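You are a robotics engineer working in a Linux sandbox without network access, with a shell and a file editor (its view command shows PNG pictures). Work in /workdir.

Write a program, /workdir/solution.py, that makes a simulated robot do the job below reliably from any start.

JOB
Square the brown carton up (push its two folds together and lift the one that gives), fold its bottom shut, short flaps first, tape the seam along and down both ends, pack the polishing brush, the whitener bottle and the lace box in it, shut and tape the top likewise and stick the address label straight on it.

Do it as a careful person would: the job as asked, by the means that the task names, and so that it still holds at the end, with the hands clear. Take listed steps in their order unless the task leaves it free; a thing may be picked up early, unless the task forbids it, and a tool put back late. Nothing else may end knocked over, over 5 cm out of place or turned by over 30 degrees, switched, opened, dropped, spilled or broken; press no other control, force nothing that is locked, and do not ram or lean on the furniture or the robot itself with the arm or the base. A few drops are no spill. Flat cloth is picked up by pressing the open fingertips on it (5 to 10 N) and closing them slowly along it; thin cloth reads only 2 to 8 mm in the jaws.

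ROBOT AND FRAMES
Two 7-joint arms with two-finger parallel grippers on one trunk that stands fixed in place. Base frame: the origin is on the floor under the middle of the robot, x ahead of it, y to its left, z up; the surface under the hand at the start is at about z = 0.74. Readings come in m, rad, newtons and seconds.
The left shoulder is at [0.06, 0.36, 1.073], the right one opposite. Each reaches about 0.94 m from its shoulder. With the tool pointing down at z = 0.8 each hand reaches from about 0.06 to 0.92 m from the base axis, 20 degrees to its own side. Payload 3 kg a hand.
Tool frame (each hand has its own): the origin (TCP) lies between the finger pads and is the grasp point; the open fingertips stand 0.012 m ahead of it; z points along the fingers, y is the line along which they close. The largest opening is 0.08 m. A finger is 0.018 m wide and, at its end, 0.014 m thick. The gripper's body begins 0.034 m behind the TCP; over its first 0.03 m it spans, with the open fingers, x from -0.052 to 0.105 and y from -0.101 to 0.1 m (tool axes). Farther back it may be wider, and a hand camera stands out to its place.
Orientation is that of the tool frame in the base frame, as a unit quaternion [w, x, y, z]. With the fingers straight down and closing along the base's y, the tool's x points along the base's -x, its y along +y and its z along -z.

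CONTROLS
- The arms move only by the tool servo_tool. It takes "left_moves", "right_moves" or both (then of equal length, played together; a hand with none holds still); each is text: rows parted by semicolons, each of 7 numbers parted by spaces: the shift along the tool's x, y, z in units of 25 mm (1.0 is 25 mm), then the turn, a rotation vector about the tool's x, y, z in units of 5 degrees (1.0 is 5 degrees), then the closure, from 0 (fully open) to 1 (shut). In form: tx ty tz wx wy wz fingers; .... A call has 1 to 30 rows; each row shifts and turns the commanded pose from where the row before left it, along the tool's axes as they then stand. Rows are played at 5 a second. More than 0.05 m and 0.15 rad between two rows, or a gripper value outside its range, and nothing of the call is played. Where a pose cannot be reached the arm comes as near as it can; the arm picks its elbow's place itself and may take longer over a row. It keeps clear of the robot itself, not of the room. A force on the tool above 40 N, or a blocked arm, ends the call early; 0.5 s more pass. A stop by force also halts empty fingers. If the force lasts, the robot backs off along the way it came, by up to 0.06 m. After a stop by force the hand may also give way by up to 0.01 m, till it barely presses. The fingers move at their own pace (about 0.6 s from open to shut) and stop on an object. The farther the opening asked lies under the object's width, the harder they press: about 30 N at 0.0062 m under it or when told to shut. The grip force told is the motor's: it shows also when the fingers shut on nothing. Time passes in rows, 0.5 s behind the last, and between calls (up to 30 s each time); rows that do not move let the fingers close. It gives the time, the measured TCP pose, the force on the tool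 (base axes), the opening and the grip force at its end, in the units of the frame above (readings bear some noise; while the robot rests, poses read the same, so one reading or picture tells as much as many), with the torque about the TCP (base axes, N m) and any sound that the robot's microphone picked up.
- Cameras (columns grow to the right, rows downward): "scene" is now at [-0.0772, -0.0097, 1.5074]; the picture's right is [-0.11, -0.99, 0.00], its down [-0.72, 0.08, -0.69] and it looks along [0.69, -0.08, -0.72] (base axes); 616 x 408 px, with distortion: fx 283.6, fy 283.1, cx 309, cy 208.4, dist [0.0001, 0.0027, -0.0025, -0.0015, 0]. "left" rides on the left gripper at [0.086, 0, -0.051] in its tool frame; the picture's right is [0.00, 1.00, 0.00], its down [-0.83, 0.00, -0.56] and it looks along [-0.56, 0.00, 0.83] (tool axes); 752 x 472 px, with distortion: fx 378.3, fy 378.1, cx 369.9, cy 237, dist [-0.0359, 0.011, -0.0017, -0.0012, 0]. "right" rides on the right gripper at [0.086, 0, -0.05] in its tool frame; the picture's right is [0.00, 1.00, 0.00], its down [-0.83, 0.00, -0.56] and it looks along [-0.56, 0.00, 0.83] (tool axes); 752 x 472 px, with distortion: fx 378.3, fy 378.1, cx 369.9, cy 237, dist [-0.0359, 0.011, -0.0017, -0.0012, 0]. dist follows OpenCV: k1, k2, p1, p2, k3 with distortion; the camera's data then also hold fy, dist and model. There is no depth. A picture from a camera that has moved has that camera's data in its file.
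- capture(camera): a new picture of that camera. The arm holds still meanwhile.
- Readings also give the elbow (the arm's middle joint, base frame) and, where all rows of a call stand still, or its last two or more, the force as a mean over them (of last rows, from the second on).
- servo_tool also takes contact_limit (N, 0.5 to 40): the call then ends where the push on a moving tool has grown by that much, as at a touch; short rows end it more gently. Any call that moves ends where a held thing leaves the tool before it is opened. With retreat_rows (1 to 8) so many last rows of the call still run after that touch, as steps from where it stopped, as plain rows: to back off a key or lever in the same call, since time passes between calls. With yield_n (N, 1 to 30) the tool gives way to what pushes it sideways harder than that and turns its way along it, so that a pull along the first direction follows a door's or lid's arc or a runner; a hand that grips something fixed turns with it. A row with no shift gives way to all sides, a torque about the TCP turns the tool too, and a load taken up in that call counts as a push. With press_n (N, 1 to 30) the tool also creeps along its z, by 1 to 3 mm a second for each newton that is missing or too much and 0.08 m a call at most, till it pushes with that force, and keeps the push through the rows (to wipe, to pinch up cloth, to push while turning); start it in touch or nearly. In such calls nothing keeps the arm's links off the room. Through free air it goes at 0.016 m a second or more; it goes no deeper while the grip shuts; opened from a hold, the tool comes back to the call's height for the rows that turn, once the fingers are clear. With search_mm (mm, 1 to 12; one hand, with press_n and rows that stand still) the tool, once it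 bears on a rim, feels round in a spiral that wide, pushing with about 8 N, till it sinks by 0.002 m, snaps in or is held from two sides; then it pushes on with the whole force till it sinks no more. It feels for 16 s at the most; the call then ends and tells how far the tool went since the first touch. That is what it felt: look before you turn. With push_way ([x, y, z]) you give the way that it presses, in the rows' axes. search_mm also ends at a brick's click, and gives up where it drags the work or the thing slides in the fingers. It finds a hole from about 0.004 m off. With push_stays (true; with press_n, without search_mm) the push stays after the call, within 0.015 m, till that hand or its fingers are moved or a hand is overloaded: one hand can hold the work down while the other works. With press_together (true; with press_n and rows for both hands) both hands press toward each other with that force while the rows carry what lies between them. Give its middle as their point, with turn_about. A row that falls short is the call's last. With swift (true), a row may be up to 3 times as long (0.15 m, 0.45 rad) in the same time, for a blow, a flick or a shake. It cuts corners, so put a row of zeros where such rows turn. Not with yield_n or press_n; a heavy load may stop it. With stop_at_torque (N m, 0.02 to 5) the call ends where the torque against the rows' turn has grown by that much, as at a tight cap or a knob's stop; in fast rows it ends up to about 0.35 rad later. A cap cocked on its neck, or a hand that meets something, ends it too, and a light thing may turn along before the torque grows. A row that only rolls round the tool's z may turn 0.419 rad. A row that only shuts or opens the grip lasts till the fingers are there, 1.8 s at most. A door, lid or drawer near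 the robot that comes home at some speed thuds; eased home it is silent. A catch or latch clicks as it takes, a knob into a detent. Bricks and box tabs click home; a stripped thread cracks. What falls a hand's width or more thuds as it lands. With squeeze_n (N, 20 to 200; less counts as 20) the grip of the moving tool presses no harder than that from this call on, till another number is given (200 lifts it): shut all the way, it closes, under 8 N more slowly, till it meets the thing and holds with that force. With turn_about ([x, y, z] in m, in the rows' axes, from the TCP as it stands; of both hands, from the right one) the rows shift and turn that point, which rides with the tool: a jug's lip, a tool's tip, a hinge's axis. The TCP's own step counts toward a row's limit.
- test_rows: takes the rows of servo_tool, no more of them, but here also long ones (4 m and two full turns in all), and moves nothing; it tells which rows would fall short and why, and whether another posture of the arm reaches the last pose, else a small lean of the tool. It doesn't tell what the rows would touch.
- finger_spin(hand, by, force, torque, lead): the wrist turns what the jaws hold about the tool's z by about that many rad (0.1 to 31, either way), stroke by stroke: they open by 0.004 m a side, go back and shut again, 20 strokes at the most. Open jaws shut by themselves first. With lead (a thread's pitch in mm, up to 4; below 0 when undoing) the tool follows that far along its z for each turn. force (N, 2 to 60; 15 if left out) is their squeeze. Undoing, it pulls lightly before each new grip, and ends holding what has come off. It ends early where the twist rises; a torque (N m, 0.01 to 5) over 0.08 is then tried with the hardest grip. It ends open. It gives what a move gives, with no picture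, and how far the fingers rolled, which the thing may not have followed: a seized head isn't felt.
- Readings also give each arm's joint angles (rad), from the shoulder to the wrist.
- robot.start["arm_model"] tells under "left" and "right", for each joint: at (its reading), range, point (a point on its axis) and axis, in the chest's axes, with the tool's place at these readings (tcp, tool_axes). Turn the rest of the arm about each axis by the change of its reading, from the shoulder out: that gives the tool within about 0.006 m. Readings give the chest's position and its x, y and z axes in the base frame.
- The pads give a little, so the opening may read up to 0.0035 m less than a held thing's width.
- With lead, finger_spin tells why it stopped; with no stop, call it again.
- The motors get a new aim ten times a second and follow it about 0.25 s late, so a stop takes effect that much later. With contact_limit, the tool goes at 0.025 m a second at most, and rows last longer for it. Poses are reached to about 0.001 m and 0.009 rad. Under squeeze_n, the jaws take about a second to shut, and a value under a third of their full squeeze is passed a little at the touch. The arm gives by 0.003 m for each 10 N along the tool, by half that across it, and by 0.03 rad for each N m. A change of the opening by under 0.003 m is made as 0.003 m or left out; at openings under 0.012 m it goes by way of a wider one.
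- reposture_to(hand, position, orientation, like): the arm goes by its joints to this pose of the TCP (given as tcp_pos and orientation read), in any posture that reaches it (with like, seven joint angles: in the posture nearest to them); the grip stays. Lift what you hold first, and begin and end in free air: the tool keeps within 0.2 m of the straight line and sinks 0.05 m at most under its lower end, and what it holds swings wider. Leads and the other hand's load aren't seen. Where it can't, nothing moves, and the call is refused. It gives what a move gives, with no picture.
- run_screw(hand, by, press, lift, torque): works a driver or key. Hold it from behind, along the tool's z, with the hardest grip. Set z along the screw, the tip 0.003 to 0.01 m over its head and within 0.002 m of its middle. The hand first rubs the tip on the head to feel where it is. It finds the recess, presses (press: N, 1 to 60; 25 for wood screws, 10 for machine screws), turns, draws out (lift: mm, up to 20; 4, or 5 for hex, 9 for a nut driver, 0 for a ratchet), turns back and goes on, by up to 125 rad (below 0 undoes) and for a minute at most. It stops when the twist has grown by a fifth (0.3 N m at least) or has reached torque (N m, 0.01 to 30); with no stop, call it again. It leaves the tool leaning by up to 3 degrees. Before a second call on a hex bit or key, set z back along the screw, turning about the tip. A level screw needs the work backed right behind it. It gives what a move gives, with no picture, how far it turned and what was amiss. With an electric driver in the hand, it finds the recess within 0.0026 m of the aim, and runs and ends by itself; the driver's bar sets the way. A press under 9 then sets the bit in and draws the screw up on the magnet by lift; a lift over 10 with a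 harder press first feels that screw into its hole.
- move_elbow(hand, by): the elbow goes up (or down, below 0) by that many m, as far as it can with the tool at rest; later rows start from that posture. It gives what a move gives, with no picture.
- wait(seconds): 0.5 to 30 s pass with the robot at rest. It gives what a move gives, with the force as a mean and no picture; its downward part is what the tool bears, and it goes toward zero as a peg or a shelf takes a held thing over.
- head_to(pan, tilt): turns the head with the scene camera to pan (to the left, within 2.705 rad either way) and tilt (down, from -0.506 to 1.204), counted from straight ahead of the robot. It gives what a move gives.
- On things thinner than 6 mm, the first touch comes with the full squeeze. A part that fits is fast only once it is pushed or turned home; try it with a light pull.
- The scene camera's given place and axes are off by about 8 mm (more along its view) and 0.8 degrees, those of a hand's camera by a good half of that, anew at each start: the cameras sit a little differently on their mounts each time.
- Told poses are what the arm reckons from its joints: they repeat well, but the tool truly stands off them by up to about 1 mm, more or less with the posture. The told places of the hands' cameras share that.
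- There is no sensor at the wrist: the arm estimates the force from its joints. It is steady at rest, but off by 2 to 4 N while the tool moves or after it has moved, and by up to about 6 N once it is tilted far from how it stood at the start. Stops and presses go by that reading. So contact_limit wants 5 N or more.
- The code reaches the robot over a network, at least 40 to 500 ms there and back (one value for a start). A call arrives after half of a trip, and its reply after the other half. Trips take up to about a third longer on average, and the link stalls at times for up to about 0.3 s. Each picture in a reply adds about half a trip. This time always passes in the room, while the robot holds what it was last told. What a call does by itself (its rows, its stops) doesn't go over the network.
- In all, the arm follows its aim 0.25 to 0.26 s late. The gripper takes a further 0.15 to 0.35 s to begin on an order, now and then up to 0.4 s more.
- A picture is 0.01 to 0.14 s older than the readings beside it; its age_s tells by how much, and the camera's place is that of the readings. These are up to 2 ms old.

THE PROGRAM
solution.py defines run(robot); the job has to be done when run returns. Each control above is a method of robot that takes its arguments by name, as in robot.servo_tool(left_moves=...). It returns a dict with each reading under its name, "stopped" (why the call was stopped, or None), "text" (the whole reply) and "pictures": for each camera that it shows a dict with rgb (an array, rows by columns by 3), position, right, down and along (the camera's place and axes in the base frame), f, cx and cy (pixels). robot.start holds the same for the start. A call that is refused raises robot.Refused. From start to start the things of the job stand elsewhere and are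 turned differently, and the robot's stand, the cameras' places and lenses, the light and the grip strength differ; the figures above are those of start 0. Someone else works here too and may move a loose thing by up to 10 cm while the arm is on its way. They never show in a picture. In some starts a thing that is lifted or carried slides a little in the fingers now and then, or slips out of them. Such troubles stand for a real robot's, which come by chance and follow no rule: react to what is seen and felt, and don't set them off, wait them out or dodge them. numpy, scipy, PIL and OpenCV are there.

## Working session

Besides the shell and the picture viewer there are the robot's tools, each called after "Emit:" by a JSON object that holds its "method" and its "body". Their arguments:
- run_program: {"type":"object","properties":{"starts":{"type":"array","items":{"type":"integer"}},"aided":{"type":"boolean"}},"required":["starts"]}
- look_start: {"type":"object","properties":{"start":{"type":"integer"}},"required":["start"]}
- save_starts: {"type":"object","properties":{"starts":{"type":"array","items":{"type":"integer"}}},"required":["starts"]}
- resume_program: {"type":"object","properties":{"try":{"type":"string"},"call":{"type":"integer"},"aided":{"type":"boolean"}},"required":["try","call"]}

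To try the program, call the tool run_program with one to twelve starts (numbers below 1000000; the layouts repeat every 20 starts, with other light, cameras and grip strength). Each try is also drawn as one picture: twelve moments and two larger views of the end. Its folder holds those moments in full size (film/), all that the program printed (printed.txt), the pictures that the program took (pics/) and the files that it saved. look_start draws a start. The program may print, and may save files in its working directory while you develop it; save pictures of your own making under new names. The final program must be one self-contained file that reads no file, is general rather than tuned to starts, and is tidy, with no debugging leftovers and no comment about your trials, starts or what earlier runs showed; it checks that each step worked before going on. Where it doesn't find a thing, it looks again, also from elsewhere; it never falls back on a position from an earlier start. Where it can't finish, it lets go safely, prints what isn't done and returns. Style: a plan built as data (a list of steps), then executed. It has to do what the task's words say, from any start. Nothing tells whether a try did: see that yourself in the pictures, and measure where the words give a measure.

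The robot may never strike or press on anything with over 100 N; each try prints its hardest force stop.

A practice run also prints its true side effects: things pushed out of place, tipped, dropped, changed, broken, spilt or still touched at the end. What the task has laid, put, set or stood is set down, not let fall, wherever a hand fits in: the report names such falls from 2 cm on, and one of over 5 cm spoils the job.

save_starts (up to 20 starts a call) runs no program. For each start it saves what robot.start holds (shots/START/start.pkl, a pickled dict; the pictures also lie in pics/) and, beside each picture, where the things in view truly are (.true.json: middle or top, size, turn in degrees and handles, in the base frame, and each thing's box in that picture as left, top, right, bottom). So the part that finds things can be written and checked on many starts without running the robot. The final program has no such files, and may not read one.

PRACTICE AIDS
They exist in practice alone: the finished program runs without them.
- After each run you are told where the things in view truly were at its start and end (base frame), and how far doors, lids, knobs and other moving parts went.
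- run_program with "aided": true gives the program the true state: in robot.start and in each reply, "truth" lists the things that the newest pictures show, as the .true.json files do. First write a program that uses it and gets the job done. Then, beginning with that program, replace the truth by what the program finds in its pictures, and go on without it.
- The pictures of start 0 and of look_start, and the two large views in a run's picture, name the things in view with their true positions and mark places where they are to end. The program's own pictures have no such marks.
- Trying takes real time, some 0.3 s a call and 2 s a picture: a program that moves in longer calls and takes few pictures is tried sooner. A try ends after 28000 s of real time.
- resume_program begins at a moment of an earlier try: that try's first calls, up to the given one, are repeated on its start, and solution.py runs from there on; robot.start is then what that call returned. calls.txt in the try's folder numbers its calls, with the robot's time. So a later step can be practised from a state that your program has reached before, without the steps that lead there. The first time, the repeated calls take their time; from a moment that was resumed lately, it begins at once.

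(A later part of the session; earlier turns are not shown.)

```bash
cd /workdir && cat parts/74_shut.py parts/78_label.py
```

```text
MAKESHIFT = 0.26


def folding_plan(bench, carton, ways, each):
    return bench.choose(for_both(ways, carton), [carton.body()], each=each // 3, close=[carton.block()])


def fold_short_flaps(bench):
    hands, carton = bench.hands, bench.carton
    if max(carton.flaps[::2]) > FOLDED:
        return
    tracks = bench.begin(folding_plan(bench, carton, short_flap_ways, THOROUGH))
    bench.expect(*(carton._replace(flaps=(carton.flaps[0], a, carton.flaps[2], b)) for a in (98, 78) for b in (98, 78)))
    hands.play(tracks, 1, 2, step=0.025)
    hands.play(tracks, 2, 7, step=0.01)
    hands.play(tracks, 7, 9, step=0.004)
    hands.wait(8)
    if max(hands.pose(hand).p[2] - hands.aim[hand].p[2] for hand in HANDS) > 0.005:
        raise Trouble("something is in the way of a short flap")
    hands.play(tracks, 9, step=0.025)
    if min(bench.locate().flaps[1::2]) < 80:
        raise Trouble("the short flaps do not stay down")


def fold_long_flaps(bench):
    hands, carton = bench.hands, bench.carton
    if min(carton.flaps[::2]) > FOLDED:
        return
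    tracks = bench.begin(folding_plan(bench, carton, long_flap_ways, THOROUGH))
    bench.expect(*(carton._replace(flaps=(angle, 90, angle, 90)) for angle in (48, 38, 58, 25)))
    hands.play(tracks, 1, 3, step=0.02)
    hands.play(tracks, 3, 8, step=0.008)
    hands.wait(5)
    hands.play(tracks, 8, step=0.02)
    if min(bench.locate().flaps[::2]) <= FOLDED:
        raise Trouble("the long flaps do not stay folded")


def tape_plan(bench, carton, each, to_beat=0):
    """The merit, the gun's way, and the other hand's ways to hold the carton ahead of the gun and behind it."""
    shut, blocks = carton._replace(flaps=SHUT), bench.blocks(GUN)
    pickings = bench.pickings(GUN, "right", carton)
    guns = [choice for grip in GRIPS[GUN] if any(picking.way.note is grip for picking in pickings)
            for choice in bench.planner.rate("right", tape_ways(shut, grip), blocks, [shut.block()], load_of(GUN, grip), each)]
    holds, best = {}, (to_beat, None)
    for gun in varied(sorted(guns, key=lambda choice: -choice.merit), 8):
        way, (centres, radii) = gun.way.side, gun.balls
        rated = [(gun.merit, gun)]
        for phase, ways in ((slice(HANDOVER + 1), holding_ways), (slice(RESUME, None), steadying_ways)):
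            if min(merit for merit, _ in rated) > best[0]:
                if (way, ways) not in holds:
                    holds[way, ways] = bench.planner.rate("left", ways(shut, way), blocks, [shut.block()], each=each // 8 + 1)
                rated.append(beside(holds[way, ways], centres[phase], radii))
        merits, choices = zip(*rated)
        if min(merits) > best[0]:
            best = min(merits), choices
    return best if best[1] else (0, None)


def shutting_merit(bench, carton, to_beat, each):
    """A place that suits the taping as well as the folding saves a move in between."""
    merit = tape_plan(bench, carton, each, to_beat)[0]
    if min(carton.flaps[::2]) <= FOLDED:
        merit = max(merit, MAKESHIFT)
        for ways in (short_flap_ways, long_flap_ways):
            if merit > to_beat:
                merit = min(merit, folding_plan(bench, carton, ways, each)[0])
    return merit


def work_places(bench):
    """Free places for the standing carton, those first that mostly suit both arms: ahead, aslant and wholly on the table."""
    places = [bench.carton._replace(x=bench.edge + x, y=y, yaw=bench.carton.yaw + wrap(yaw - bench.carton.yaw, 180), shear=90)
              for x in np.arange(0.105, 0.32, 0.025) for y in np.arange(-0.4, 0.05, 0.04) for yaw in range(0, 180, 10)]
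    places.sort(key=lambda c: math.hypot(c.x - 0.5, c.y + 0.18) + 0.003 * abs(wrap(c.yaw - 25, 180))
                + 0.15 * (c.overhang(bench.edge) > 0.01))
    return (c for c in places if c.overhang(bench.edge) < 0.04 and c.room(bench.blocks()) > 0.02)


def carrying_plan(bench, place, each):
    """The carton is drawn by its short flaps while they stand, by one alone once it cannot shear, else by two corners."""
    carton = bench.carton
    steps = 2 + round(math.dist(carton[1:3], place[1:3]) / 0.06 + abs(place.yaw - carton.yaw) / 20)
    path = [carton, *glide(carton, place, steps)]
    if min(c.room(bench.blocks()) for c in path[1:]) < 0.012:
        return 0, None
    if max(carton.flaps) > 15:
        return bench.choose(for_both(caging_ways, path), each=each)
    ways = for_both(pinching_ways, path)
    if carton.stance == UPRIGHT:
        return bench.choose_either(ways["left"], bulk=[carton.body()], each=each)
    return bench.choose(ways, bulk=[carton.body()], each=each)


def make_room(merit_of, wanted, bench):
    """Brings the standing carton to where the arms can do the coming work on it."""
    def rate(each, place, to_beat):
        merit = merit_of(bench, place, to_beat, each)
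        return min(merit, 2 * carrying_plan(bench, place, each // 5)[0]) if merit > to_beat else 0

    for attempt, enough in enumerate((wanted, min(wanted, 0.3), 0.2, 0.1, 0.1)):
        here = merit_of(bench, bench.carton, 0, THOROUGH)
        if here > enough:
            return
        merit, place = best_of(work_places(bench), partial(rate, min(20 + 20 * attempt, THOROUGH)))
        if merit > 1.2 * here:
            carry(bench, carrying_plan(bench, place, THOROUGH), place)
        elif here > 0.1:
            return
        elif attempt and not give_way(bench):
            break
    raise Trouble("there is no place to work on the carton")


def press_down(bench, choice):
    """The left hand comes down on the carton's top while the right one stays where it is."""
    hands = bench.hands
    hands.grip({"left": choice.way.poses[0].gap})
    hover, near, *down = bench.take_up((choice.merit, {"left": choice}), busy="right")["left"]
    hands.move("left", near, step=0.02)
    hands.move("left", *down, shifted(down[-1], -0.01 * Z), step=0.005, hold=1)
    if not -0.0085 < hands.pose("left").p[2] - down[-1].p[2] < 0.006:
        raise Trouble("the left hand does not rest on shut flaps")
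    return hover


def roll_on_wall(hands, poses, grip, inward):
    """Leads the roller against a wall till the wrist feels the push or the gun gives in the fingers, then along the wall."""
    lever = cross(poses[0].R @ grip.axes.T @ (ROLLER - grip.point), -inward)
    hands.move("right", shifted(poses[0], -0.021 * inward), step=0.004, hold=1)
    free, gap = hands.torque("right"), hands.gap("right")
    for depth in np.arange(-0.015, 0.013, 0.002):
        hands.move("right", shifted(poses[0], depth * inward), step=0.003, hold=1)
        if (hands.torque("right") - free) @ lever > WALL_PUSH * lever @ lever or hands.gap("right") > gap + 0.0005:
            break
    hands.move("right", *(shifted(pose, (depth + 0.001) * inward) for pose in poses[1:]), step=0.005, hold=1)


def made_up_for(tracks, grip, offset):
    """The tracks for a gun whose roller sits off its place in the hand, by an offset in the gun's axes."""
    return {"right": [shifted(pose, -pose.R @ grip.axes.T @ offset) for pose in tracks["right"]]}


def tape_seam(bench):
    """The gun droops sideways in weak fingers. After a miss it is led a little to one side or the other."""
    hands, carton = bench.hands, bench.carton
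    if carton.shut and tape_is_whole(bench):
        return
    merit, choices = tape_plan(bench, carton, THOROUGH)
    if not choices:
        raise Trouble("the tape gun cannot be led over the carton")
    gun, ahead, behind = choices
    grip, travel = gun.way.note, gun.way.side * carton.along
    take(bench, "right", GUN, [c for c in bench.pickings(GUN, "right", carton) if c.way.note is grip], FIRM)
    droop = np.interp(hands.squeeze("right"), (18, 27), (0.012, 0)) + (0, -0.006, 0.006)[bench.tape_misses % 3]
    tracks = made_up_for(bench.take_up((merit, {"right": gun})), grip, -droop * Z)
    bench.recheck()
    hover = press_down(bench, ahead)
    bench.expect(carton._replace(shear=90, flaps=SHUT))
    hands.play(tracks, 1, 2, step=0.02)
    roll_on_wall(hands, tracks["right"][2:4], grip, travel)
    tracks = made_up_for(tracks, grip, (hands.feel_down("right", tracks["right"][4], 0.016, 0.02) - TOP_GIVE) * X)
    hands.play(tracks, 4, HANDOVER + 1, step=0.008, swing=0.05)
    hands.move("left", hover, step=0.02)
    hands.park(bench.everything(), busy="right")
    hands.play(tracks, HANDOVER + 1, RESUME + 1, step=0.008, swing=0.05)
    hover = press_down(bench, behind)
    hands.play(tracks, RESUME + 1, -5, step=0.008, swing=0.05)
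    roll_on_wall(hands, tracks["right"][-5:-2], grip, -travel)
    hands.play(tracks, -2, step=0.02)
    hands.move("left", hover, step=0.02)
    put_back(bench, "right")
    if not (bench.locate().shut and tape_is_whole(bench)):
        bench.tape_misses += 1
        raise Trouble("the tape does not hold the seam")


def tape_is_whole(bench):
    """Looks with a hand's camera whether each half of the seam and its end are redder than the card on both sides."""
    carton = bench.carton
    for way in (1, -1):
        rated = bench.choose_either(inspecting_ways(carton, way), bulk=[carton.block()])
        view = bench.view(*bench.take_up(rated))
        seam = [carton.at(way * along, 0, CARD) for along in np.arange(0, 0.115, 0.01)]
        wall = [carton.at(way * (LENGTH / 2 + CARD), 0, -down) for down in np.arange(0.01, 0.045, 0.008)]
        points = np.array(seam + wall)[:, None] + np.outer((0, -0.05, 0.05), carton.across)
        redness = view.sample(view.redness, view.project(points))
        if (view.shows(points).all(1) & (redness @ (1, -0.5, -0.5) < 0.06)).any():
            return False
    return True


def return_gun(bench):
    """Brings the tape gun back to where it lay before it slipped."""
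    if GUN in bench.homes and np.linalg.norm((posed(ROLLER, bench.things[GUN]) - posed(ROLLER, bench.homes[GUN]))) > 0.02:
        take(bench, "right", GUN, bench.pickings(GUN, "right", bench.carton), FIRM)
        put_back(bench, "right")


def turning_plan(bench, carton, each):
    """The merit and the choices for rolling the carton over between the hands, where it stands."""
    best = (0, None)
    for wall, hand in itertools.product(range(4), HANDS):
        out = heading(carton.yaw + 90 * wall)
        thick, radius = (WIDTH, 0.17) if wall % 2 else (LENGTH, 0.145)
        swept = upright_block(carton.middle, bearing(out), thick, 2 * radius, 0.99 - radius, 0.99 + radius)
        if out[1] * (1 if hand == "left" else -1) > -0.3 and clearance(points_of(swept), 0.0, bench.blocks()) > 0.005:
            ways = {hand: rolling_ways(carton, out), OTHER[hand]: backing_ways(carton, -out)}
            best = max(best, bench.choose(ways, bulk=[carton.block(), swept], each=each), key=lambda rated: rated[0])
    return best


def turning_merit(bench, carton, to_beat, each):
    return 1 if carton.stance == UPRIGHT else turning_plan(bench, carton, each // 2)[0]


def turn_over(bench):
    hands, carton = bench.hands, bench.carton
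    if carton.stance == UPRIGHT:
        return
    tracks = bench.begin(turning_plan(bench, carton, THOROUGH))
    lengthwise = abs((tracks["left"][1].p - tracks["right"][1].p) @ carton.along) > WIDTH
    bench.expect(Carton(UPRIGHT, carton.x, carton.y, carton.yaw + 180 * lengthwise))
    hands.play(tracks, 1, 2, step=0.02)
    hands.play(tracks, 2, 3, step=0.004, hold=2)
    hands.play(tracks, 3, 5, step=0.015, hold=1)
    hands.play(tracks, 5, 11, swing=0.11)
    hands.play(tracks, 11, 12, step=0.02)
    hands.play(tracks, 12, 13, step=0.004, hold=1)
    hands.play(tracks, 13, 14, step=0.005)
    hands.play(tracks, 14, step=0.02)
    if bench.locate().stance != UPRIGHT:
        raise Trouble("the carton was not turned over")


def laying_plan(bench, carton, hand, camera, each):
    ways = {hand: laying_ways(carton, camera), OTHER[hand]: pinning_ways(carton)}
    return bench.choose(ways, [carton.block()], each=each // 2, load=NO_LOAD)


def labelling_plan(bench, carton, each):
    """The merit, the hand, and the side of its camera with which the label can be both peeled off and laid on."""
    pose, best = bench.things[LABEL], (0, None, None)
    for hand, camera in itertools.product(HANDS, (1, -1)):
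        merit = bench.choose({hand: peeling_ways(pose, camera)}, [*blocks_of(LABEL, pose), carton.block()], [LABEL], each)[0]
        if merit > best[0]:
            merit = min(merit, laying_plan(bench, carton, hand, camera, each)[0])
            best = max(best, (merit, hand, camera), key=lambda plan: plan[0])
    return best


def labelling_merit(bench, carton, to_beat, each):
    return labelling_plan(bench, carton, each)[0] if LABEL in bench.things else 1


def peel_label(bench):
    if LABEL not in bench.things:
        return
    hands, pose = bench.hands, bench.things[LABEL]
    _, hand, camera = labelling_plan(bench, bench.carton, THOROUGH)
    if not hand:
        raise Trouble("no hand can bring the label to the carton")
    feeder = blocks_of(LABEL, pose)
    tracks = bench.begin(bench.choose({hand: peeling_ways(pose, camera)}, [*feeder, bench.carton.block()], [LABEL], THOROUGH))
    hands.play(tracks, 1, 2, step=0.015)
    hands.play(tracks, 2, 4, step=0.005, hold=1)
    hands.play(tracks, 4, 5, hold=5, squeeze_n=FIRM)
    if not 0.0001 < hands.gap(hand) < 0.002:
        raise Trouble(f"the {hand} hand missed the label's tab")
    hands.play(tracks, 5, 6, step=0.005)
    hands.play(tracks, 6, step=0.012, hold=1)
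    if hands.gap(hand) < 0.0001:
        raise Trouble("the label slipped from the fingers")
    del bench.things[LABEL]
    bench.fixed += feeder
    bench.held[hand], hands.load[hand] = (LABEL, camera, pose), LABEL_LOAD


def lay_label(bench):
    hands = bench.hands
    for hand, (_, camera, _) in list(bench.held.items()):
        tracks = bench.begin(laying_plan(bench, bench.carton, hand, camera, 2 * THOROUGH))
        hands.play(tracks, 1, 2, step=0.008)
        hands.play(tracks, 2, 6, step=0.004)
        hands.play(tracks, 6, 7, step=0.02)
        hands.play(tracks, 7, 8, step=0.003, hold=2)
        hands.play(tracks, 8, 9, hold=3)
        del bench.held[hand]
        hands.load[hand] = NO_LOAD
        hands.play(tracks, 9, 10, step=0.004, hold=2)
        hands.play(tracks, 10, step=0.015)
    label_on_top(bench)


def label_on_top(bench):
    """The pose of the label where it lies flat on the carton."""
    carton = bench.locate()
    view = bench.view()
    top = shape_of(view, [view.project(carton.ring(0.01, CARD))])
    up = RIM[carton.stance] + CARD - TABLE
    kind = Kind([prism(0, 0, LABEL_LENGTH, 0.076, up, up + 0.0005)], white, (carton.yaw,))
    for seen in sightings(view, kind, top & (view.arm_depth > 2)):
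        if seen.match > 0.78:
            return seen.pose
    raise Trouble("the label does not lie flat on the carton")


def press_label(bench):
    hands, pose = bench.hands, label_on_top(bench)
    rated = bench.choose_either(dabbing_ways(bench.carton, pose), bulk=[bench.carton.block()], each=THOROUGH)
    (hand, poses), = bench.begin(rated).items()
    height = hands.feel_down(hand, poses[1], 0.008, 0.012)
    dabs = [shifted(dab, (height + up) * Z) for dab in poses[1:-1] for up in (0.008, -0.006, -0.006, -0.006, 0.008)]
    hands.move(hand, *dabs[1:], step=0.005)
    hands.move(hand, poses[-1], step=0.02)
    if abs(wrap(label_on_top(bench)[2] - bench.carton.yaw, 180)) > 6:
        print("The label sits askew.")
```

```bash
cd /workdir && cat parts/72_square.py | sed -n '1,212p'
```

```text
def best_of(candidates, rate, patience=250):
    """The best of the first candidates: the more have been rated, the less is enough. `rate` is told the merit to beat."""
    best = (0, None)
    for tried, candidate in enumerate(itertools.islice(candidates, 3 * patience)):
        best = max(best, (rate(candidate, best[0]), candidate), key=lambda rated: rated[0])
        if best[0] > np.interp(tried, (0, patience), (0.9, 0.25)):
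            break
    return best


def slides(bench):
    """Free paths along which the flat carton can be slid, the shortest first."""
    carton, blocks = bench.carton, bench.blocks()
    outline = carton._replace(x=0, y=0, yaw=0).points()
    needed = min(0.012, carton.room(blocks) - 0.001)
    queue, met = [(0, (0, 0, 0), [])], {(0, 0, 0)}
    while queue:
        far, cell, path = heapq.heappop(queue)
        here = carton.with_numbers(carton.numbers() + np.pad(vec(0.015, 0.015, 5) * cell, (0, 5)))
        room = clearance(posed(outline, here[1:4]), 0.0, blocks)
        if room < needed or here.x < min(bench.edge + 0.07, carton.x) or far > 0.35:
            continue
        if room > 0.012:
            yield path + [here]
        for step in itertools.product((-1, 0, 1), repeat=3):
            beyond = tuple(np.add(cell, step))
            if beyond not in met:
                met.add(beyond)
                heapq.heappush(queue, (far + 0.015 * np.linalg.norm(step), beyond, path + [here]))


def opened(flat):
    x, y, _ = flat.middle - 0.003 * flat.along
    return flat._replace(x=x, y=y, shear=25)


def reach_merit(bench, carton, each):
    """How well both hands reach the short flaps of the standing carton."""
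    return bench.choose(for_both(pinching_ways, [carton, carton]), [carton.body()], each=each)[0]


def standing_plan(bench, carton, each, to_beat=0):
    """The merit, the choice and the goal for standing the lying carton up where both hands can reach it."""
    def standing(along, across):
        return Carton(BOTTOM_UP, *(carton.middle + along * carton.along + across * carton.across)[:2], carton.yaw, 28)

    hooks = [way._replace(poses=way.poses[:9]) for way in standing_ways(carton, standing(0, 0))]
    best, hook = (0, None, None), bench.choose_either(hooks, each=each)[0]
    for along, across in sorted(itertools.product(np.arange(-0.1, 0.11, 0.05), repeat=2), key=np.linalg.norm):
        if hook <= to_beat or best[0] > min(0.8, 0.8 * hook):
            break
        goal, midway = standing(along, across), standing(along / 2, across / 2 + 0.04)
        if goal.room(bench.blocks()) > 0.02 and midway.room(bench.blocks()) > 0.01 and goal.overhang(bench.edge) < -0.01:
            reach = 1.2 * reach_merit(bench, standing(along, across + 0.02)._replace(shear=22), 2 * each)
            if reach > max(best[0], to_beat):
                merit, choices = bench.choose_either(standing_ways(carton, goal), each=each)
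                best = max(best, (min(merit, reach), choices, goal), key=lambda plan: plan[0])
    return best


def opening_merit(bench, flat, to_beat=0):
    if min(flat.x - 0.1, flat.x - flat.along[0] * (LENGTH + WIDTH) / 2) < bench.edge:
        return 0
    merit = bench.choose(for_both(opening_ways, flat), each=6)[0]
    return min(merit, standing_plan(bench, opened(flat), 3, to_beat)[0]) if merit > to_beat else 0


def dragging_plan(bench, path, each):
    """One hand can shift the flat carton, but it takes two to turn it."""
    rated = bench.choose(for_both(dragging_ways, path), each=each)
    if rated[0] < 0.3 and abs(path[-1].yaw - path[0].yaw) < 6:
        return bench.choose_either(dragging_ways(path), each=each)
    return rated


def slide_clear(bench):
    """Slides the flat carton to where the hands can open it and stand it up, moving goods aside where they hem it in."""
    hands = bench.hands

    def rate(path, to_beat):
        merit = opening_merit(bench, path[-1], to_beat)
        return min(merit, 2 * dragging_plan(bench, path, 3)[0]) if merit > to_beat else 0

    for attempt in range(7):
        carton = bench.carton
        if carton.stance != LYING or (standing_plan(bench, carton, 6)[0] > 0.1 if carton.shear > 15 else
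                                      opening_merit(bench, carton) > 0.45):
            return
        merit, path = best_of(slides(bench), rate, 1000)
        if merit < 0.45 and attempt < 4 and give_way(bench):
            continue
        if not path:
            break
        if len(path) == 1:
            return
        tracks = bench.begin(dragging_plan(bench, path, 12))
        bench.expect(path[-1], *path[1:-1:3], path[-1]._replace(shear=min(carton.shear, 8)))
        hands.alight({h: poses[1] for h, poses in tracks.items()})
        hands.play(tracks, 2, -1, step=0.012, swing=0.05, hold=1)
        hands.play(tracks, -1)
        bench.locate()
    raise Trouble("there is no room to open the carton")


def open_carton(bench):
    hands, flat = bench.hands, bench.carton
    if flat.shear > 15:
        return
    tracks = bench.begin(bench.choose(for_both(opening_ways, flat), each=THOROUGH))
    bench.expect(opened(flat), *(opened(flat)._replace(shear=shear) for shear in (10, 15, 20, 30, 36)))
    hands.alight({h: poses[1] for h, poses in tracks.items()})
    hands.play(tracks, 2, 3, step=0.004, hold=1)
    hands.play(tracks, 3, 7, step=0.005)
    hands.play(tracks, 7, 14, step=0.012, hold=8)
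    hands.play(tracks, 14, -1, step=0.012)
    hands.play(tracks, -1)
    if bench.locate().shear < 15:
        raise Trouble("the carton did not open")


def stand_up(bench):
    hands, lying = bench.hands, bench.carton
    if lying.stance != LYING:
        return
    *rated, goal = standing_plan(bench, lying, THOROUGH // 3)
    tracks = bench.begin(rated)
    bench.expect(goal, *(goal._replace(shear=shear) for shear in (18, 24, 36, 42, 50)))
    hands.play(tracks, 1, 4, step=0.02)
    hands.play(tracks, 4, 13, step=0.012, hold=3)
    check_pinch(hands, tracks)
    hands.play(tracks, 13, -3, step=0.015, hold=3)
    hands.play(tracks, -3, -2, step=0.004, hold=1)
    hands.play(tracks, -2, -1, hold=3)
    hands.play(tracks, -1)
    if bench.locate().stance == LYING:
        raise Trouble("the carton did not stand up")


def check_pinch(hands, tracks):
    for hand in tracks:
        if hands.aim[hand].gap == 0 and not 0.0012 < hands.gap(hand) < 0.007:
            raise Trouble(f"the {hand} hand missed the flap")


def carry(bench, rated, goal, hold_at=None):
    """Takes hold of the standing carton and draws it along the chosen ways."""
    hands = bench.hands
    tracks = bench.begin(rated)
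    bench.expect(goal, *(goal._replace(shear=goal.shear + more) for more in (-24, -16, -8, 8, 16)))
    if hands.play(tracks, 1, 2, step=0.005, contact_limit=20):
        raise Trouble("a hand came down on the carton")
    hands.play(tracks, 2, 3, step=0.005, hold=4)
    check_pinch(hands, tracks)
    if hold_at:
        hands.play(tracks, 3, 3 + hold_at, step=0.015, swing=0.1, hold=5)
    hands.play(tracks, 3 + (hold_at or 0), -2, step=0.015, swing=0.1, hold=2)
    hands.play(tracks, -2, -1, hold=3)
    hands.play(tracks, -1)
    return bench.locate()


def places_near(bench, carton, reach, yaws):
    """Free places for the standing carton, the nearest first."""
    steps = np.arange(-reach, reach + 0.001, 0.025)
    places = [carton._replace(x=carton.x + x, y=carton.y + y, yaw=carton.yaw + yaw) for x in steps for y in steps for yaw in yaws]
    places.sort(key=lambda c: math.dist(c[1:3], carton[1:3]) + 0.001 * abs(c.yaw - carton.yaw))
    return (c for c in places if c.overhang(bench.edge) < -0.012 and c.room(bench.blocks()) > 0.02)


def draw_nearer(bench):
    """Where only one hand reaches the carton, that one draws it to where both do. Tells whether it did."""
    carton = bench.carton

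    def plan(place, each):
        path = [carton, *glide(carton, place, 3)]
        if min(c.room(bench.blocks()) for c in path[1:]) < 0.012:
            return 0, None
        return bench.choose_either(pinching_ways(path, "left"), bulk=[carton.body()], each=each)

    def rate(place, to_beat):
        merit = reach_merit(bench, place, 6)
        return min(merit, plan(place, 6)[0]) if merit > to_beat else 0

    place = reach_merit(bench, carton, THOROUGH) < 0.6 and best_of(places_near(bench, carton, 0.15, (0,)), rate)[1]
    return place and carry(bench, plan(place, THOROUGH), place)


def true_up(bench):
    """Shears the standing carton past the square by as much as it springs back."""
    spring = 45
    for _ in range(6):
        carton = bench.carton
        if abs(carton.shear - 90) < 2.5:
            return
        peak = 90 + math.copysign(spring, 90 - carton.shear)

        def plan(square, each):
            sheared = square._replace(shear=peak)
            path = [carton, *glide(carton, square, 5), *glide(square, sheared, 4), *glide(sheared, square, 4)]
            if min(c.room(bench.blocks()) for c in path[2:]) < 0.012 or max(c.overhang(bench.edge) for c in path) > 0.01:
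                return 0, None
            return bench.choose(for_both(pinching_ways, path), bulk=[carton.body()], each=each)

        places = places_near(bench, carton._replace(shear=90), 0.1, (0, -15, 15, -30, 30))
        place = best_of(places, lambda place, to_beat: plan(place, 6)[0], 100)[1]
        if place:
            carry(bench, plan(place, THOROUGH), place, hold_at=9)
        elif not draw_nearer(bench) and not give_way(bench):
            raise Trouble("there is no room to square the carton")
    raise Trouble("the carton does not stay square")
```

```bash
cd /workdir && sed -n '899,912p;924,940p' runs/086_start99/log.txt | cut -c1-260 | grep -vE "capture|head_to|OTHER POST"; grep -nE "^#=" runs/086_start99/log.txt | cut -c1-250 | sed -n '12,60p' | grep -vE " need " | cut -c1-200
```

```text
## 10 make_room
2306.8 reposture_to {'hand': 'left'} l p[0.5022, -0.1238, 0.91] F[0.4, 0.6, -0.5] g0.7/0 r p[0.4, -0.5197, 1.2198] F[-0.6, 2.3, 0.6] g58.1/0  ['hardest press of base, trunk or arm so far: 45 N']
2308.8 reposture_to {'hand': 'right'} l p[0.5023, -0.1236, 0.9101] F[1.5, -0.7, -1.1] g0.7/0 r p[0.6222, -0.4284, 1.1083] F[-1.3, 2.5, 0.9] g58.1/0  ['hardest press of base, trunk or arm so far: 45 N']
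2310.8 reposture_to {'hand': 'right'} l p[0.5022, -0.1235, 0.9101] F[0.7, -1.6, -1.8] g0.7/0 r p[0.7538, -0.2623, 0.9138] F[-0.6, 0.7, 1.5] g58.1/0  ['hardest press of base, trunk or arm so far: 45 N']
2310.8 test_rows {'left_moves': 8, 'right_moves': 8} l pNone FNone g0.0/0 r pNone FNone g0.0/0  ['every row is in reach']
2313.1 servo_tool {'left_moves': 3, 'right_moves': 3} l p[0.5021, -0.1239, 0.91] F[0.8, -1.5, -1.8] g69.6/0 r p[0.7544, -0.2628, 0.9129] F[-0.5, 0.6, 0.7] g70.0/0 T[-0.05, -0.23, 0.08] ['hardest press of base, trunk or arm so far: 45 N']
2317.4 servo_tool {'left_moves': 16, 'right_moves': 16, 'contact_limit': 20} l p[0.5022, -0.1243, 0.8303] F[1.6, 0.2, 0.5] g69.6/0 r p[0.7539, -0.2631, 0.8336] F[0.1, 2.1, 1.8] g70.0/0 T[-0.18, -0.05, 0.05] ['hardest press of base, trunk or arm so far: 45 N']
2319.8 servo_tool {'left_moves': 8, 'right_moves': 8} l p[0.5125, -0.1353, 0.8297] F[-7.5, 5.0, -0.4] g70.3/2 r p[0.743, -0.2539, 0.8343] F[8.5, -1.5, 0.8] g70.3/2 T[-0.15, -0.17, -0.34] ['hardest press of base, trunk or arm so far: 45 N']
2322.5 servo_tool {'left_moves': 10, 'right_moves': 10} l p[0.5184, -0.1504, 0.8291] F[-9.1, 6.0, 0.4] g71.1/4 r p[0.7064, -0.3279, 0.8348] F[7.7, -2.1, 0.3] g70.7/2 T[-0.23, -0.15, -0.36] ['hardest press of base, trunk or arm so far: 45 N']
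2323.5 servo_tool {'left_moves': 4, 'right_moves': 4} l p[0.5107, -0.137, 0.83] F[1.5, -2.2, -0.9] g69.6/0 r p[0.7143, -0.34, 0.8339] F[-1.0, 2.1, 1.1] g70.0/0 T[-0.18, -0.16, 0.11] ['hardest press of base, trunk or arm so far: 45 N', 'stopped in row 2 (left h
FAILED 10 make_room t=2324 Trouble('stopped in row 2 (left hand): the held thing left the tool; the commanded pose is now the measured one') ['make_room:2254', 'carry:2092', 'play:452', 'follow:432', 'fail:440']
## 10 make_room
2366.4 reposture_to {'hand': 'right'} l p[0.4009, 0.5193, 1.2197] F[1.3, 0.1, -1.1] g0.0/4 r p[0.6216, -0.4289, 1.1103] F[0.1, 1.7, 1.5] g58.1/0  ['hardest press of base, trunk or arm so far: 45 N']
2368.8 reposture_to {'hand': 'right'} l p[0.4006, 0.5195, 1.2198] F[0.8, 0.0, 1.0] g0.0/4 r p[0.7533, -0.2627, 0.9139] F[-1.3, 2.1, 2.5] g58.1/0  ['hardest press of base, trunk or arm so far: 45 N']
2370.7 reposture_to {'hand': 'left'} l p[0.6145, 0.2879, 1.0603] F[1.9, 3.5, -0.2] g0.0/4 r p[0.753, -0.264, 0.9132] F[-0.7, 2.5, 2.8] g58.1/0  ['hardest press of base, trunk or arm so far: 45 N']
2373.3 reposture_to {'hand': 'left'} l p[0.5016, -0.1234, 0.91] F[1.8, -1.2, 0.1] g0.0/4 r p[0.753, -0.2632, 0.9133] F[-0.6, 3.0, 2.0] g58.1/0  ['hardest press of base, trunk or arm so far: 45 N']
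2373.3 test_rows {'left_moves': 8, 'right_moves': 8} l pNone FNone g0.0/0 r pNone FNone g0.0/0  ['every row is in reach']
2376.2 servo_tool {'left_moves': 3, 'right_moves': 3} l p[0.5013, -0.1248, 0.91] F[1.5, -0.7, 0.1] g70.3/0 r p[0.753, -0.2632, 0.9134] F[-0.8, 3.1, 2.2] g70.0/0 T[-0.43, -0.09, 0.06] ['hardest press of base, trunk or arm so far: 45 N']
2380.7 servo_tool {'left_moves': 16, 'right_moves': 16, 'contact_limit': 20} l p[0.5013, -0.1241, 0.8301] F[2.3, 0.7, 0.4] g70.3/0 r p[0.753, -0.2635, 0.8335] F[-0.1, 2.5, 2.5] g70.0/0 T[-0.22, -0.12, -0.01] ['hardest press of base, trunk or arm so far: 45 N']
2383.6 servo_tool {'left_moves': 8, 'right_moves': 8} l p[0.5111, -0.1361, 0.8292] F[-7.9, 6.0, -1.2] g71.1/5 r p[0.7414, -0.2543, 0.8348] F[9.9, -0.2, 0.0] g70.7/2 T[-0.13, -0.03, -0.36] ['hardest press of base, trunk or arm so far: 45 N']
2386.3 servo_tool {'left_moves': 10, 'right_moves': 10} l p[0.5183, -0.1504, 0.8293] F[-10.0, 4.8, 1.3] g70.7/5 r p[0.7062, -0.3283, 0.8348] F[8.0, -1.9, 0.6] g70.7/2 T[-0.34, -0.03, -0.33] ['hardest press of base, trunk or arm so far: 45 N']
2387.4 servo_tool {'left_moves': 4, 'right_moves': 4} l p[0.5118, -0.1369, 0.8296] F[0.3, -1.2, 1.0] g69.3/0 r p[0.7139, -0.3404, 0.8334] F[-1.3, 2.8, 1.5] g70.0/0 T[-0.36, -0.2, 0.05] ['hardest press of base, trunk or arm so far: 45 N', 'stopped in row 2 (lef
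FAILED 10 make_room t=2387 Trouble('stopped in row 2 (left hand): the held thing left the tool; the commanded pose is now the measured one') ['make_room:2254', 'carry:2092', 'play:452', 'follow:432', 'fail:440']
355:#= 5 make_room t=1385 real 15 cpu 15 upright 0.6025 -0.2355 yaw 53.0 sh 98.0 fl [-5. -1.  4. -1.] | [0.684, -0.281, 0.792] -122.0/90  
387:#= 5 pack t=1458 real 60 cpu 2 upright 0.5991 -0.2356 yaw 53.7 sh 97.9 fl [-4. -2.  6. -0.] | [0.679, -0.279, 0.792] -123.0/90  brush [0.588, 0.001, 0.759]/156.0/0 bottle [0.693, 0.112, 0.775]/93.
391:#= 6 make_room t=1458 real 1 cpu 1 upright 0.5991 -0.2356 yaw 53.7 sh 97.9 fl [-4. -2.  6. -0.] | [0.679, -0.279, 0.792] -123.0/90  
405:#= 6 pack t=1478 real 18 cpu 1 upright 0.5991 -0.2356 yaw 53.7 sh 97.9 fl [-4. -2.  6. -0.] | [0.679, -0.279, 0.792] -123.0/90 LW=88 brush [0.577, 0.0, 0.759]/167.0/0 bottle [0.693, 0.112, 0.775]/
418:#= 6 make_room t=1492 real 1 cpu 1 upright 0.5991 -0.2356 yaw 53.7 sh 97.9 fl [-3. -2.  6. -0.] | [0.679, -0.279, 0.792] -123.0/90 LW=88 LBF=90 
429:#= 6 pack t=1501 real 9 cpu 1 upright 0.5991 -0.2356 yaw 53.7 sh 97.9 fl [-3. -2.  6. -0.] | [0.679, -0.279, 0.792] -123.0/90 LW=88 brush [0.577, 0.0, 0.759]/167.0/0 bottle [0.693, 0.112, 0.775]/9
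438:#= 6 make_room t=1513 real 1 cpu 1 upright 0.5990 -0.2353 yaw 53.7 sh 97.9 fl [-4. -1.  7. -1.] | [0.679, -0.279, 0.792] -123.0/90  
460:#= 6 pack t=1541 real 17 cpu 1 upright 0.5990 -0.2353 yaw 53.7 sh 97.9 fl [-4. -1.  7. -1.] | [0.679, -0.279, 0.792] -123.0/90 LW=88 brush [0.582, -0.051, 0.759]/166.0/0 bottle [0.693, 0.112, 0.77
482:#= 6 make_room t=1590 real 44 cpu 20 upright 0.6063 -0.2712 yaw 65.8 sh 98.0 fl [-2.  3.  7. -2.] | [0.689, -0.307, 0.792] -112.0/90  
526:#= 6 pack t=1653 real 50 cpu 2 upright 0.6067 -0.2706 yaw 65.7 sh 98.0 fl [-2.  4.  6. -3.] | [0.689, -0.307, 0.792] -112.0/90 LW=88 brush [0.61, -0.273, 0.991]/156.0/10 bottle [0.693, 0.112, 0.77
544:#= 6 make_room t=1677 real 1 cpu 1 upright 0.6066 -0.2708 yaw 65.7 sh 98.0 fl [-2.  5.  6. -3.] | [0.689, -0.307, 0.792] -112.0/90  
567:#= 6 pack t=1715 real 33 cpu 1 upright 0.6066 -0.2708 yaw 65.7 sh 98.0 fl [-2.  5.  6. -3.] | [0.687, -0.298, 0.792] -110.0/90 LW=88 brush [0.608, -0.246, 0.772]/156.0/11 bottle [0.693, 0.112, 0.7
585:#= 6 make_room t=1744 real 1 cpu 1 upright 0.6027 -0.2635 yaw 66.8 sh 98.0 fl [-3.  4.  4. -3.] | [0.686, -0.297, 0.792] -110.0/90  
599:#= 6 pack t=1763 real 16 cpu 1 upright 0.6027 -0.2635 yaw 66.8 sh 98.0 fl [-3.  4.  4. -3.] | [0.686, -0.297, 0.792] -110.0/90 LW=88 brush [0.552, -0.048, 0.759]/167.0/0 bottle [0.693, 0.112, 0.77
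612:#= 6 make_room t=1778 real 1 cpu 1 upright 0.6025 -0.2635 yaw 66.8 sh 98.0 fl [-4.  4.  4. -3.] | [0.686, -0.297, 0.792] -110.0/90 LW=88 LBF=90 BBF=90 FBF=90 
640:#= 6 pack t=1827 real 45 cpu 2 upright 0.5991 -0.2590 yaw 66.5 sh 98.0 fl [-4.  4.  5. -3.] | [0.681, -0.295, 0.792] -111.0/90  brush [0.602, -0.237, 0.765]/157.0/8 bottle [0.693, 0.112, 0.775]/93
644:#= 7 make_room t=1827 real 1 cpu 1 upright 0.5991 -0.2590 yaw 66.5 sh 98.0 fl [-4.  4.  5. -3.] | [0.681, -0.295, 0.792] -111.0/90  
671:#= 7 pack t=1878 real 42 cpu 1 upright 0.5988 -0.2592 yaw 66.6 sh 98.0 fl [-5.  4.  6. -3.] | [0.681, -0.295, 0.792] -111.0/90  brush [0.603, -0.235, 0.766]/156.0/1 bottle [0.551, -0.258, 0.779]/-
673:#= 8 make_room t=1878 real 1 cpu 1 upright 0.5988 -0.2592 yaw 66.6 sh 98.0 fl [-5.  4.  6. -3.] | [0.681, -0.295, 0.792] -111.0/90  
695:#= 8 fold_short_flaps t=1921 real 33 cpu 1 upright 0.5966 -0.2609 yaw 64.6 sh 98.0 fl [-5. 79.  2. 79.] | [0.683, -0.291, 0.792] -111.0/90  
700:#= 8 make_room t=1926 real 1 cpu 1 upright 0.5967 -0.2610 yaw 64.3 sh 97.9 fl [-5. 81.  1. 79.] | [0.683, -0.291, 0.792] -111.0/90  
721:#= 8 fold_short_flaps t=1969 real 37 cpu 1 upright 0.5964 -0.2609 yaw 64.8 sh 97.9 fl [-5. 81.  0. 79.] | [0.682, -0.29, 0.792] -110.0/90  
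726:#= 8 make_room t=1974 real 1 cpu 1 upright 0.5967 -0.2613 yaw 64.8 sh 97.9 fl [-5. 82.  0. 80.] | [0.682, -0.29, 0.792] -110.0/90  
747:#= 8 fold_short_flaps t=2016 real 40 cpu 1 upright 0.5974 -0.2616 yaw 65.0 sh 97.9 fl [-5. 83.  0. 81.] | [0.682, -0.29, 0.792] -110.0/90  
769:#= 8 fold_long_flaps t=2061 real 38 cpu 2 upright 0.5987 -0.2592 yaw 67.8 sh 97.9 fl [51. 90. 53. 87.] | [0.679, -0.294, 0.792] -112.0/90  
795:#= 9 make_room t=2108 real 48 cpu 11 upright 0.6154 -0.2009 yaw 8.5 sh 90.0 fl [51. 90. 53. 87.] | [0.631, -0.285, 0.792] -171.0/90  
896:#= 9 tape_seam t=2283 real 249 cpu 3 upright 0.6294 -0.1944 yaw 6.2 sh 90.0 fl [90. 90. 90. 90.] | [0.644, -0.279, 0.792] -173.0/90 RTF=94 BTF=90 FTF=90 LTF=95 LW=88 
913:#= 10 make_room t=2324 real 49 cpu 20 upright 0.6140 -0.2400 yaw -10.0 sh 90.0 fl [90. 90. 90. 90.] | [0.603, -0.325, 0.792] 171.0/90 LTF=95 RTF=94 LW=88 FTF=90 BTF=90 
941:#= 10 make_room t=2387 real 46 cpu 21 upright 0.6140 -0.2400 yaw -10.0 sh 90.0 fl [90. 90. 90. 90.] | [0.603, -0.324, 0.792] 170.0/90 LTF=95 RTF=94 LW=88 FTF=90 BTF=90 
967:#= 10 make_room t=2453 real 48 cpu 22 upright 0.6140 -0.2000 yaw -10.0 sh 90.0 fl [90. 90. 90. 90.] | [0.603, -0.285, 0.792] 170.0/90 LTF=95 RTF=94 LW=88 FTF=90 BTF=90 
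997:#= 10 make_room t=2528 real 60 cpu 23 upright 0.6086 -0.1988 yaw -10.2 sh 90.0 fl [90. 90. 90. 90.] | [0.602, -0.285, 0.793] 170.0/90  
1011:#= 10 peel_label t=2555 real 25 cpu 2 upright 0.6086 -0.1988 yaw -10.2 sh 90.0 fl [90. 90. 90. 90.] | [0.602, -0.285, 0.793] 170.0/90 BTF=90 LTF=95 LW=88 FTF=90 RTF=94 
1036:#= 10 lay_label t=2600 real 61 cpu 1 upright 0.6086 -0.1969 yaw -9.6 sh 90.0 fl [90. 90. 90. 90.] | [0.602, -0.285, 0.793] 170.0/90  
1062:#= 11 press_label t=2656 real 51 cpu 1 upright 0.6093 -0.1963 yaw -9.6 sh 90.0 fl [90. 90. 90. 90.] | [0.603, -0.284, 0.793] 170.0/90  
```

```bash
cd /workdir && cat parts/46_carton.py
```

```text
# ---------------------------------------------------------------- the carton

LENGTH, WIDTH, HEIGHT = 0.24, 0.17, 0.101
CARD, FLAP, TAPE = 0.0035, 0.085, 0.048
LYING, BOTTOM_UP, UPRIGHT = "lying", "bottom up", "upright"
SHUT, FOLDED = (90, 90, 90, 90), 36
TAPED = 0.26
RIM = {BOTTOM_UP: 0.9255, UPRIGHT: 0.8415}


def face_shares(firsts, seconds):
    """Weights that turn a panel's four corners into a grid of points on it."""
    return np.array([((1 - a) * (1 - b), a * (1 - b), a * b, (1 - a) * b) for a in firsts for b in seconds])


class Carton(namedtuple("Carton", "stance x y yaw shear flaps", defaults=(90, (0, 0, 0, 0)))):
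    """The carton's middle, the heading of its length, the angle between its walls and those of its upper flaps.

    Walls and flaps are counted from the front one, which lies on the side away from `across`.
    """

    @property
    def along(self):
        return heading(self.yaw)

    @property
    def across(self):
        return heading(self.yaw + 90)

    @property
    def middle(self):
        return vec(self.x, self.y, 0)

    @property
    def shut(self):
        return min(self.flaps[::2]) > 78

    def at(self, along, across, up):
        """A point measured from the middle of the standing carton's rim."""
        return self.middle + along * self.along + across * self.across + (RIM[self.stance] + up) * Z

    def frame(self):
        """The middle of the tube and its axes, the last of which runs through it."""
        if self.stance == LYING:
            return (self.middle + (TABLE + CARD + WIDTH * sin(self.shear) / 2) * Z,
                    np.column_stack([self.along, Z, -self.across]))
        return self.at(0, 0, -HEIGHT / 2), np.column_stack([self.along, self.across, Z])

    def panels(self):
        """The outer faces of the walls, the upper flaps and, while they are open, the lower flaps."""
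        if self.shut:
            return self.shut_panels()
        long, short = LENGTH * X, WIDTH * heading(self.shear)
        corners = np.array([0 * X, long, long + short, short]) - (long + short) / 2
        walls, upper, lower = [], [], []
        for k, angle in enumerate(self.flaps):
            a, b = corners[k], corners[(k + 1) % 4]
            run = unit(b - a)
            out, half = cross(run, Z), (HEIGHT / 2 - CARD * (k % 2)) * Z
            walls.append(np.array([a - half, b - half, b + half, a + half]) + CARD * out)
            for flaps, way, fold in ((upper, 1, angle), (lower, -1, 0)):
                hinge = np.array([a + 0.002 * run, b - 0.002 * run]) + way * half
                hinge += CARD * (out * cos(fold) + way * Z * sin(fold))
                flaps.append(np.vstack([hinge, hinge[::-1] + FLAP * (way * Z * cos(fold) - out * sin(fold))]))
        middle, axes = self.frame()
        return np.array(walls + upper + lower * (self.stance != UPRIGHT)) @ axes.T + middle

    def shut_panels(self):
        """The four sides, the two bare parts of the top, and the tape between them."""
        def corner(end, across, z):
            return self.middle + end * (LENGTH / 2 + CARD) * self.along + across * heading(self.yaw + self.shear) + z * Z

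        top, side = RIM[self.stance] + CARD, WIDTH / 2 + CARD
        ring = [(-1, -side), (1, -side), (1, side), (-1, side)]
        sides = [[corner(*a, TABLE), corner(*b, TABLE), corner(*b, top), corner(*a, top)] for a, b in zip(ring, ring[1:] + ring)]
        strips = [[corner(-1, a, top), corner(1, a, top), corner(1, b, top), corner(-1, b, top)]
                  for a, b in ((-side, -TAPE / 2), (side, TAPE / 2), (-TAPE / 2, TAPE / 2))]
        return np.array(sides + strips)

    def ring(self, wider, up):
        """The corners of a level rectangle that is a little wider than the standing carton."""
        return np.array([self.at(x * (LENGTH / 2 + wider), y * (WIDTH / 2 + wider), up)
                         for x, y in ((1, 1), (1, -1), (-1, -1), (-1, 1))])

    def block(self):
        middle, axes = self.frame()
        own = ((self.panels() - middle) @ axes).reshape(-1, 3)
        return Block(middle + axes @ (own.min(0) + own.max(0)) / 2, axes, np.ptp(own, axis=0) / 2)

    def body(self):
        """The block of the standing carton without its upper flaps and its rim."""
        return lowered(self._replace(flaps=SHUT).block(), 0.012)

    def overhang(self, edge):
        return edge - self.panels()[..., 0].min()

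    def points(self):
        return (face_shares(np.linspace(0, 1, 9), (0, 0.5, 1)) @ self.panels()).reshape(-1, 3)

    def room(self, blocks):
        """How far the carton keeps from the blocks."""
        return clearance(self.points(), 0.0, blocks)

    def numbers(self):
        return vec(self.x, self.y, self.yaw, self.shear, *self.flaps)

    def with_numbers(self, numbers):
        return Carton(self.stance, *numbers[:4], tuple(numbers[4:]))


def in_sight(view, panels, points):
    """Whether points are hidden neither by the arms nor by the panels."""
    visible, sight = view.shows(points), view.camera()[0] - points
    sight /= np.linalg.norm(sight, axis=-1, keepdims=True)
    for a, b, _, d in panels:
        inverse = np.linalg.inv(np.column_stack([b - a, d - a, unit(cross(b - a, d - a))]))
        own, way = (points - a) @ inverse.T, sight @ inverse.T
        far = -own[..., 2] / (way[..., 2] + 1e-9)
        hit = own[..., :2] + far[..., None] * way[..., :2]
        visible &= (far < 0.002) | (np.abs(hit - 0.5) > 0.498).any(-1)
    return visible


def edge_pieces(view, carton):
    """The visible pieces of the carton's edges, as a function that gives five points of each for any such carton."""
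    panels = carton.panels()
    picks = []
    for p, flat in enumerate(view.project(panels)):
        for k in range(4):
            hinge = k % 2 == 0 if p < 4 else k == 0
            bent = 4 <= p < 8 and carton.flaps[p - 4] > 40 or p < 4 and k == 0 and carton.stance == UPRIGHT
            if (k != 3 if p < 4 else p < 6) if carton.shut else bent or not hinge:
                count = round(np.linalg.norm(flat[k] - flat[(k + 1) % 4]) / 16)
                picks += [(p, k, (n + np.linspace(0.1, 0.9, 5)) / count) for n in range(count)]
    p, k, share = (np.array(column) for column in zip(*picks))

    def points(panels):
        return panels[p, k][:, None] + share[..., None] * (panels[p, (k + 1) % 4] - panels[p, k])[:, None]

    visible = in_sight(view, panels, points(panels)).sum(1) > 3
    p, k, share = p[visible], k[visible], share[visible]
    return (lambda other: points(other.panels())), p


def normals_of(pixels):
    run = pixels[..., -1, :] - pixels[..., 0, :]
    return run[..., ::-1] * (1, -1) / (np.linalg.norm(run, axis=-1, keepdims=True) + 1e-9)


def edge_strength(view, pixels, normals):
    """From 0 to 1, how much of an edge the picture shows along each piece."""
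    step = view.sample(view.tone, pixels + normals[..., None, :]) - view.sample(view.tone, pixels - normals[..., None, :])
    mean = np.linalg.norm(step.mean(-2), axis=-1)
    return mean / (mean + 0.08)


def carton_scores(view, carton, shifts):
    """How well the picture's edges and colours bear out the carton, for each of some shifts. A shut top may bear the label."""
    marks = edge_pieces(view, carton)[0](carton)[:, ::2]
    faces = face_shares((0.08, 0.29, 0.5, 0.71, 0.92), (0.2, 0.8)) @ carton.panels()
    panel, spot = np.nonzero(in_sight(view, carton.panels(), faces))
    if min(len(marks), len(spot)) < 8:
        return np.zeros(len(shifts))
    redness = view.sample(view.redness, view.project(faces[panel, spot] + shifts[:, None]))
    colour = np.where(carton.shut & (panel == 6), np.interp(redness, (0, TAPED), (-1, 1)),
                      np.interp(redness, (-0.08, 0, 0.035, 0.16, TAPED), (-1, 0, 1, 1, -1)))
    colour[(redness < -0.1) & (panel > 3) & carton.shut] = 0.5
    pixels = view.project(marks + shifts[:, None, None])
    return (np.minimum(edge_strength(view, pixels, normals_of(pixels)) / 0.62, 1).mean(1) + 0.6 * colour.mean(1)) / 1.6


def search_carton(view, guesses, reach):
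    """The few best of the guesses, each shifted by up to a reach to where it fits the picture best."""
    steps = np.arange(-reach, reach + 0.001, 0.005)
    shifts = np.array([(x, y, 0) for x in steps for y in steps])
    rated = []
    for guess in guesses:
        scores = carton_scores(view, guess, shifts)
        x, y, _ = shifts[scores.argmax()]
        rated.append((scores.max(), guess._replace(x=guess.x + x, y=guess.y + y)))
    return [guess for _, guess in sorted(rated, key=lambda pair: -pair[0])[:4]]


def refine_carton(view, carton):
    """Draws the carton's edges onto the picture's. Gives the carton and how well it then fits."""
    prior = carton.numbers()
    rigid = carton.shear < 4 or carton.stance == UPRIGHT or carton.shut
    spread = vec(0.02, 0.02, 5, 0.1 if rigid else 5, *[0.3 if carton.stance == LYING else 4] * 4)
    for reach in (4, 2.5, 2):
        points, _ = edge_pieces(view, carton)
        pixels = view.project(points(carton))
        normals = normals_of(pixels)
        offsets = np.arange(-reach, reach + 0.1, 0.25)
        profile = edge_strength(view, pixels + offsets[:, None, None, None] * normals[:, None], normals)
        best = (profile / (1 - profile) * np.exp(-0.5 * (offsets[:, None] / reach) ** 2)).argmax(0)
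        weight = profile[best, np.arange(len(best))] * (best > 0) * (best < len(offsets) - 1)
        found = (pixels[:, 2] * normals).sum(1) + offsets[best]

        def residuals(numbers):
            miss = (view.project(points(carton.with_numbers(numbers))[:, 2]) * normals).sum(1) - found
            return np.concatenate([2 * weight * np.sign(miss) * np.sqrt(np.log1p(miss ** 2)), (numbers - prior) / spread])

        carton = carton.with_numbers(least_squares(residuals, carton.numbers(), x_scale=spread, max_nfev=8).x)
    return carton, carton_scores(view, carton, np.zeros((1, 3)))[0]
```

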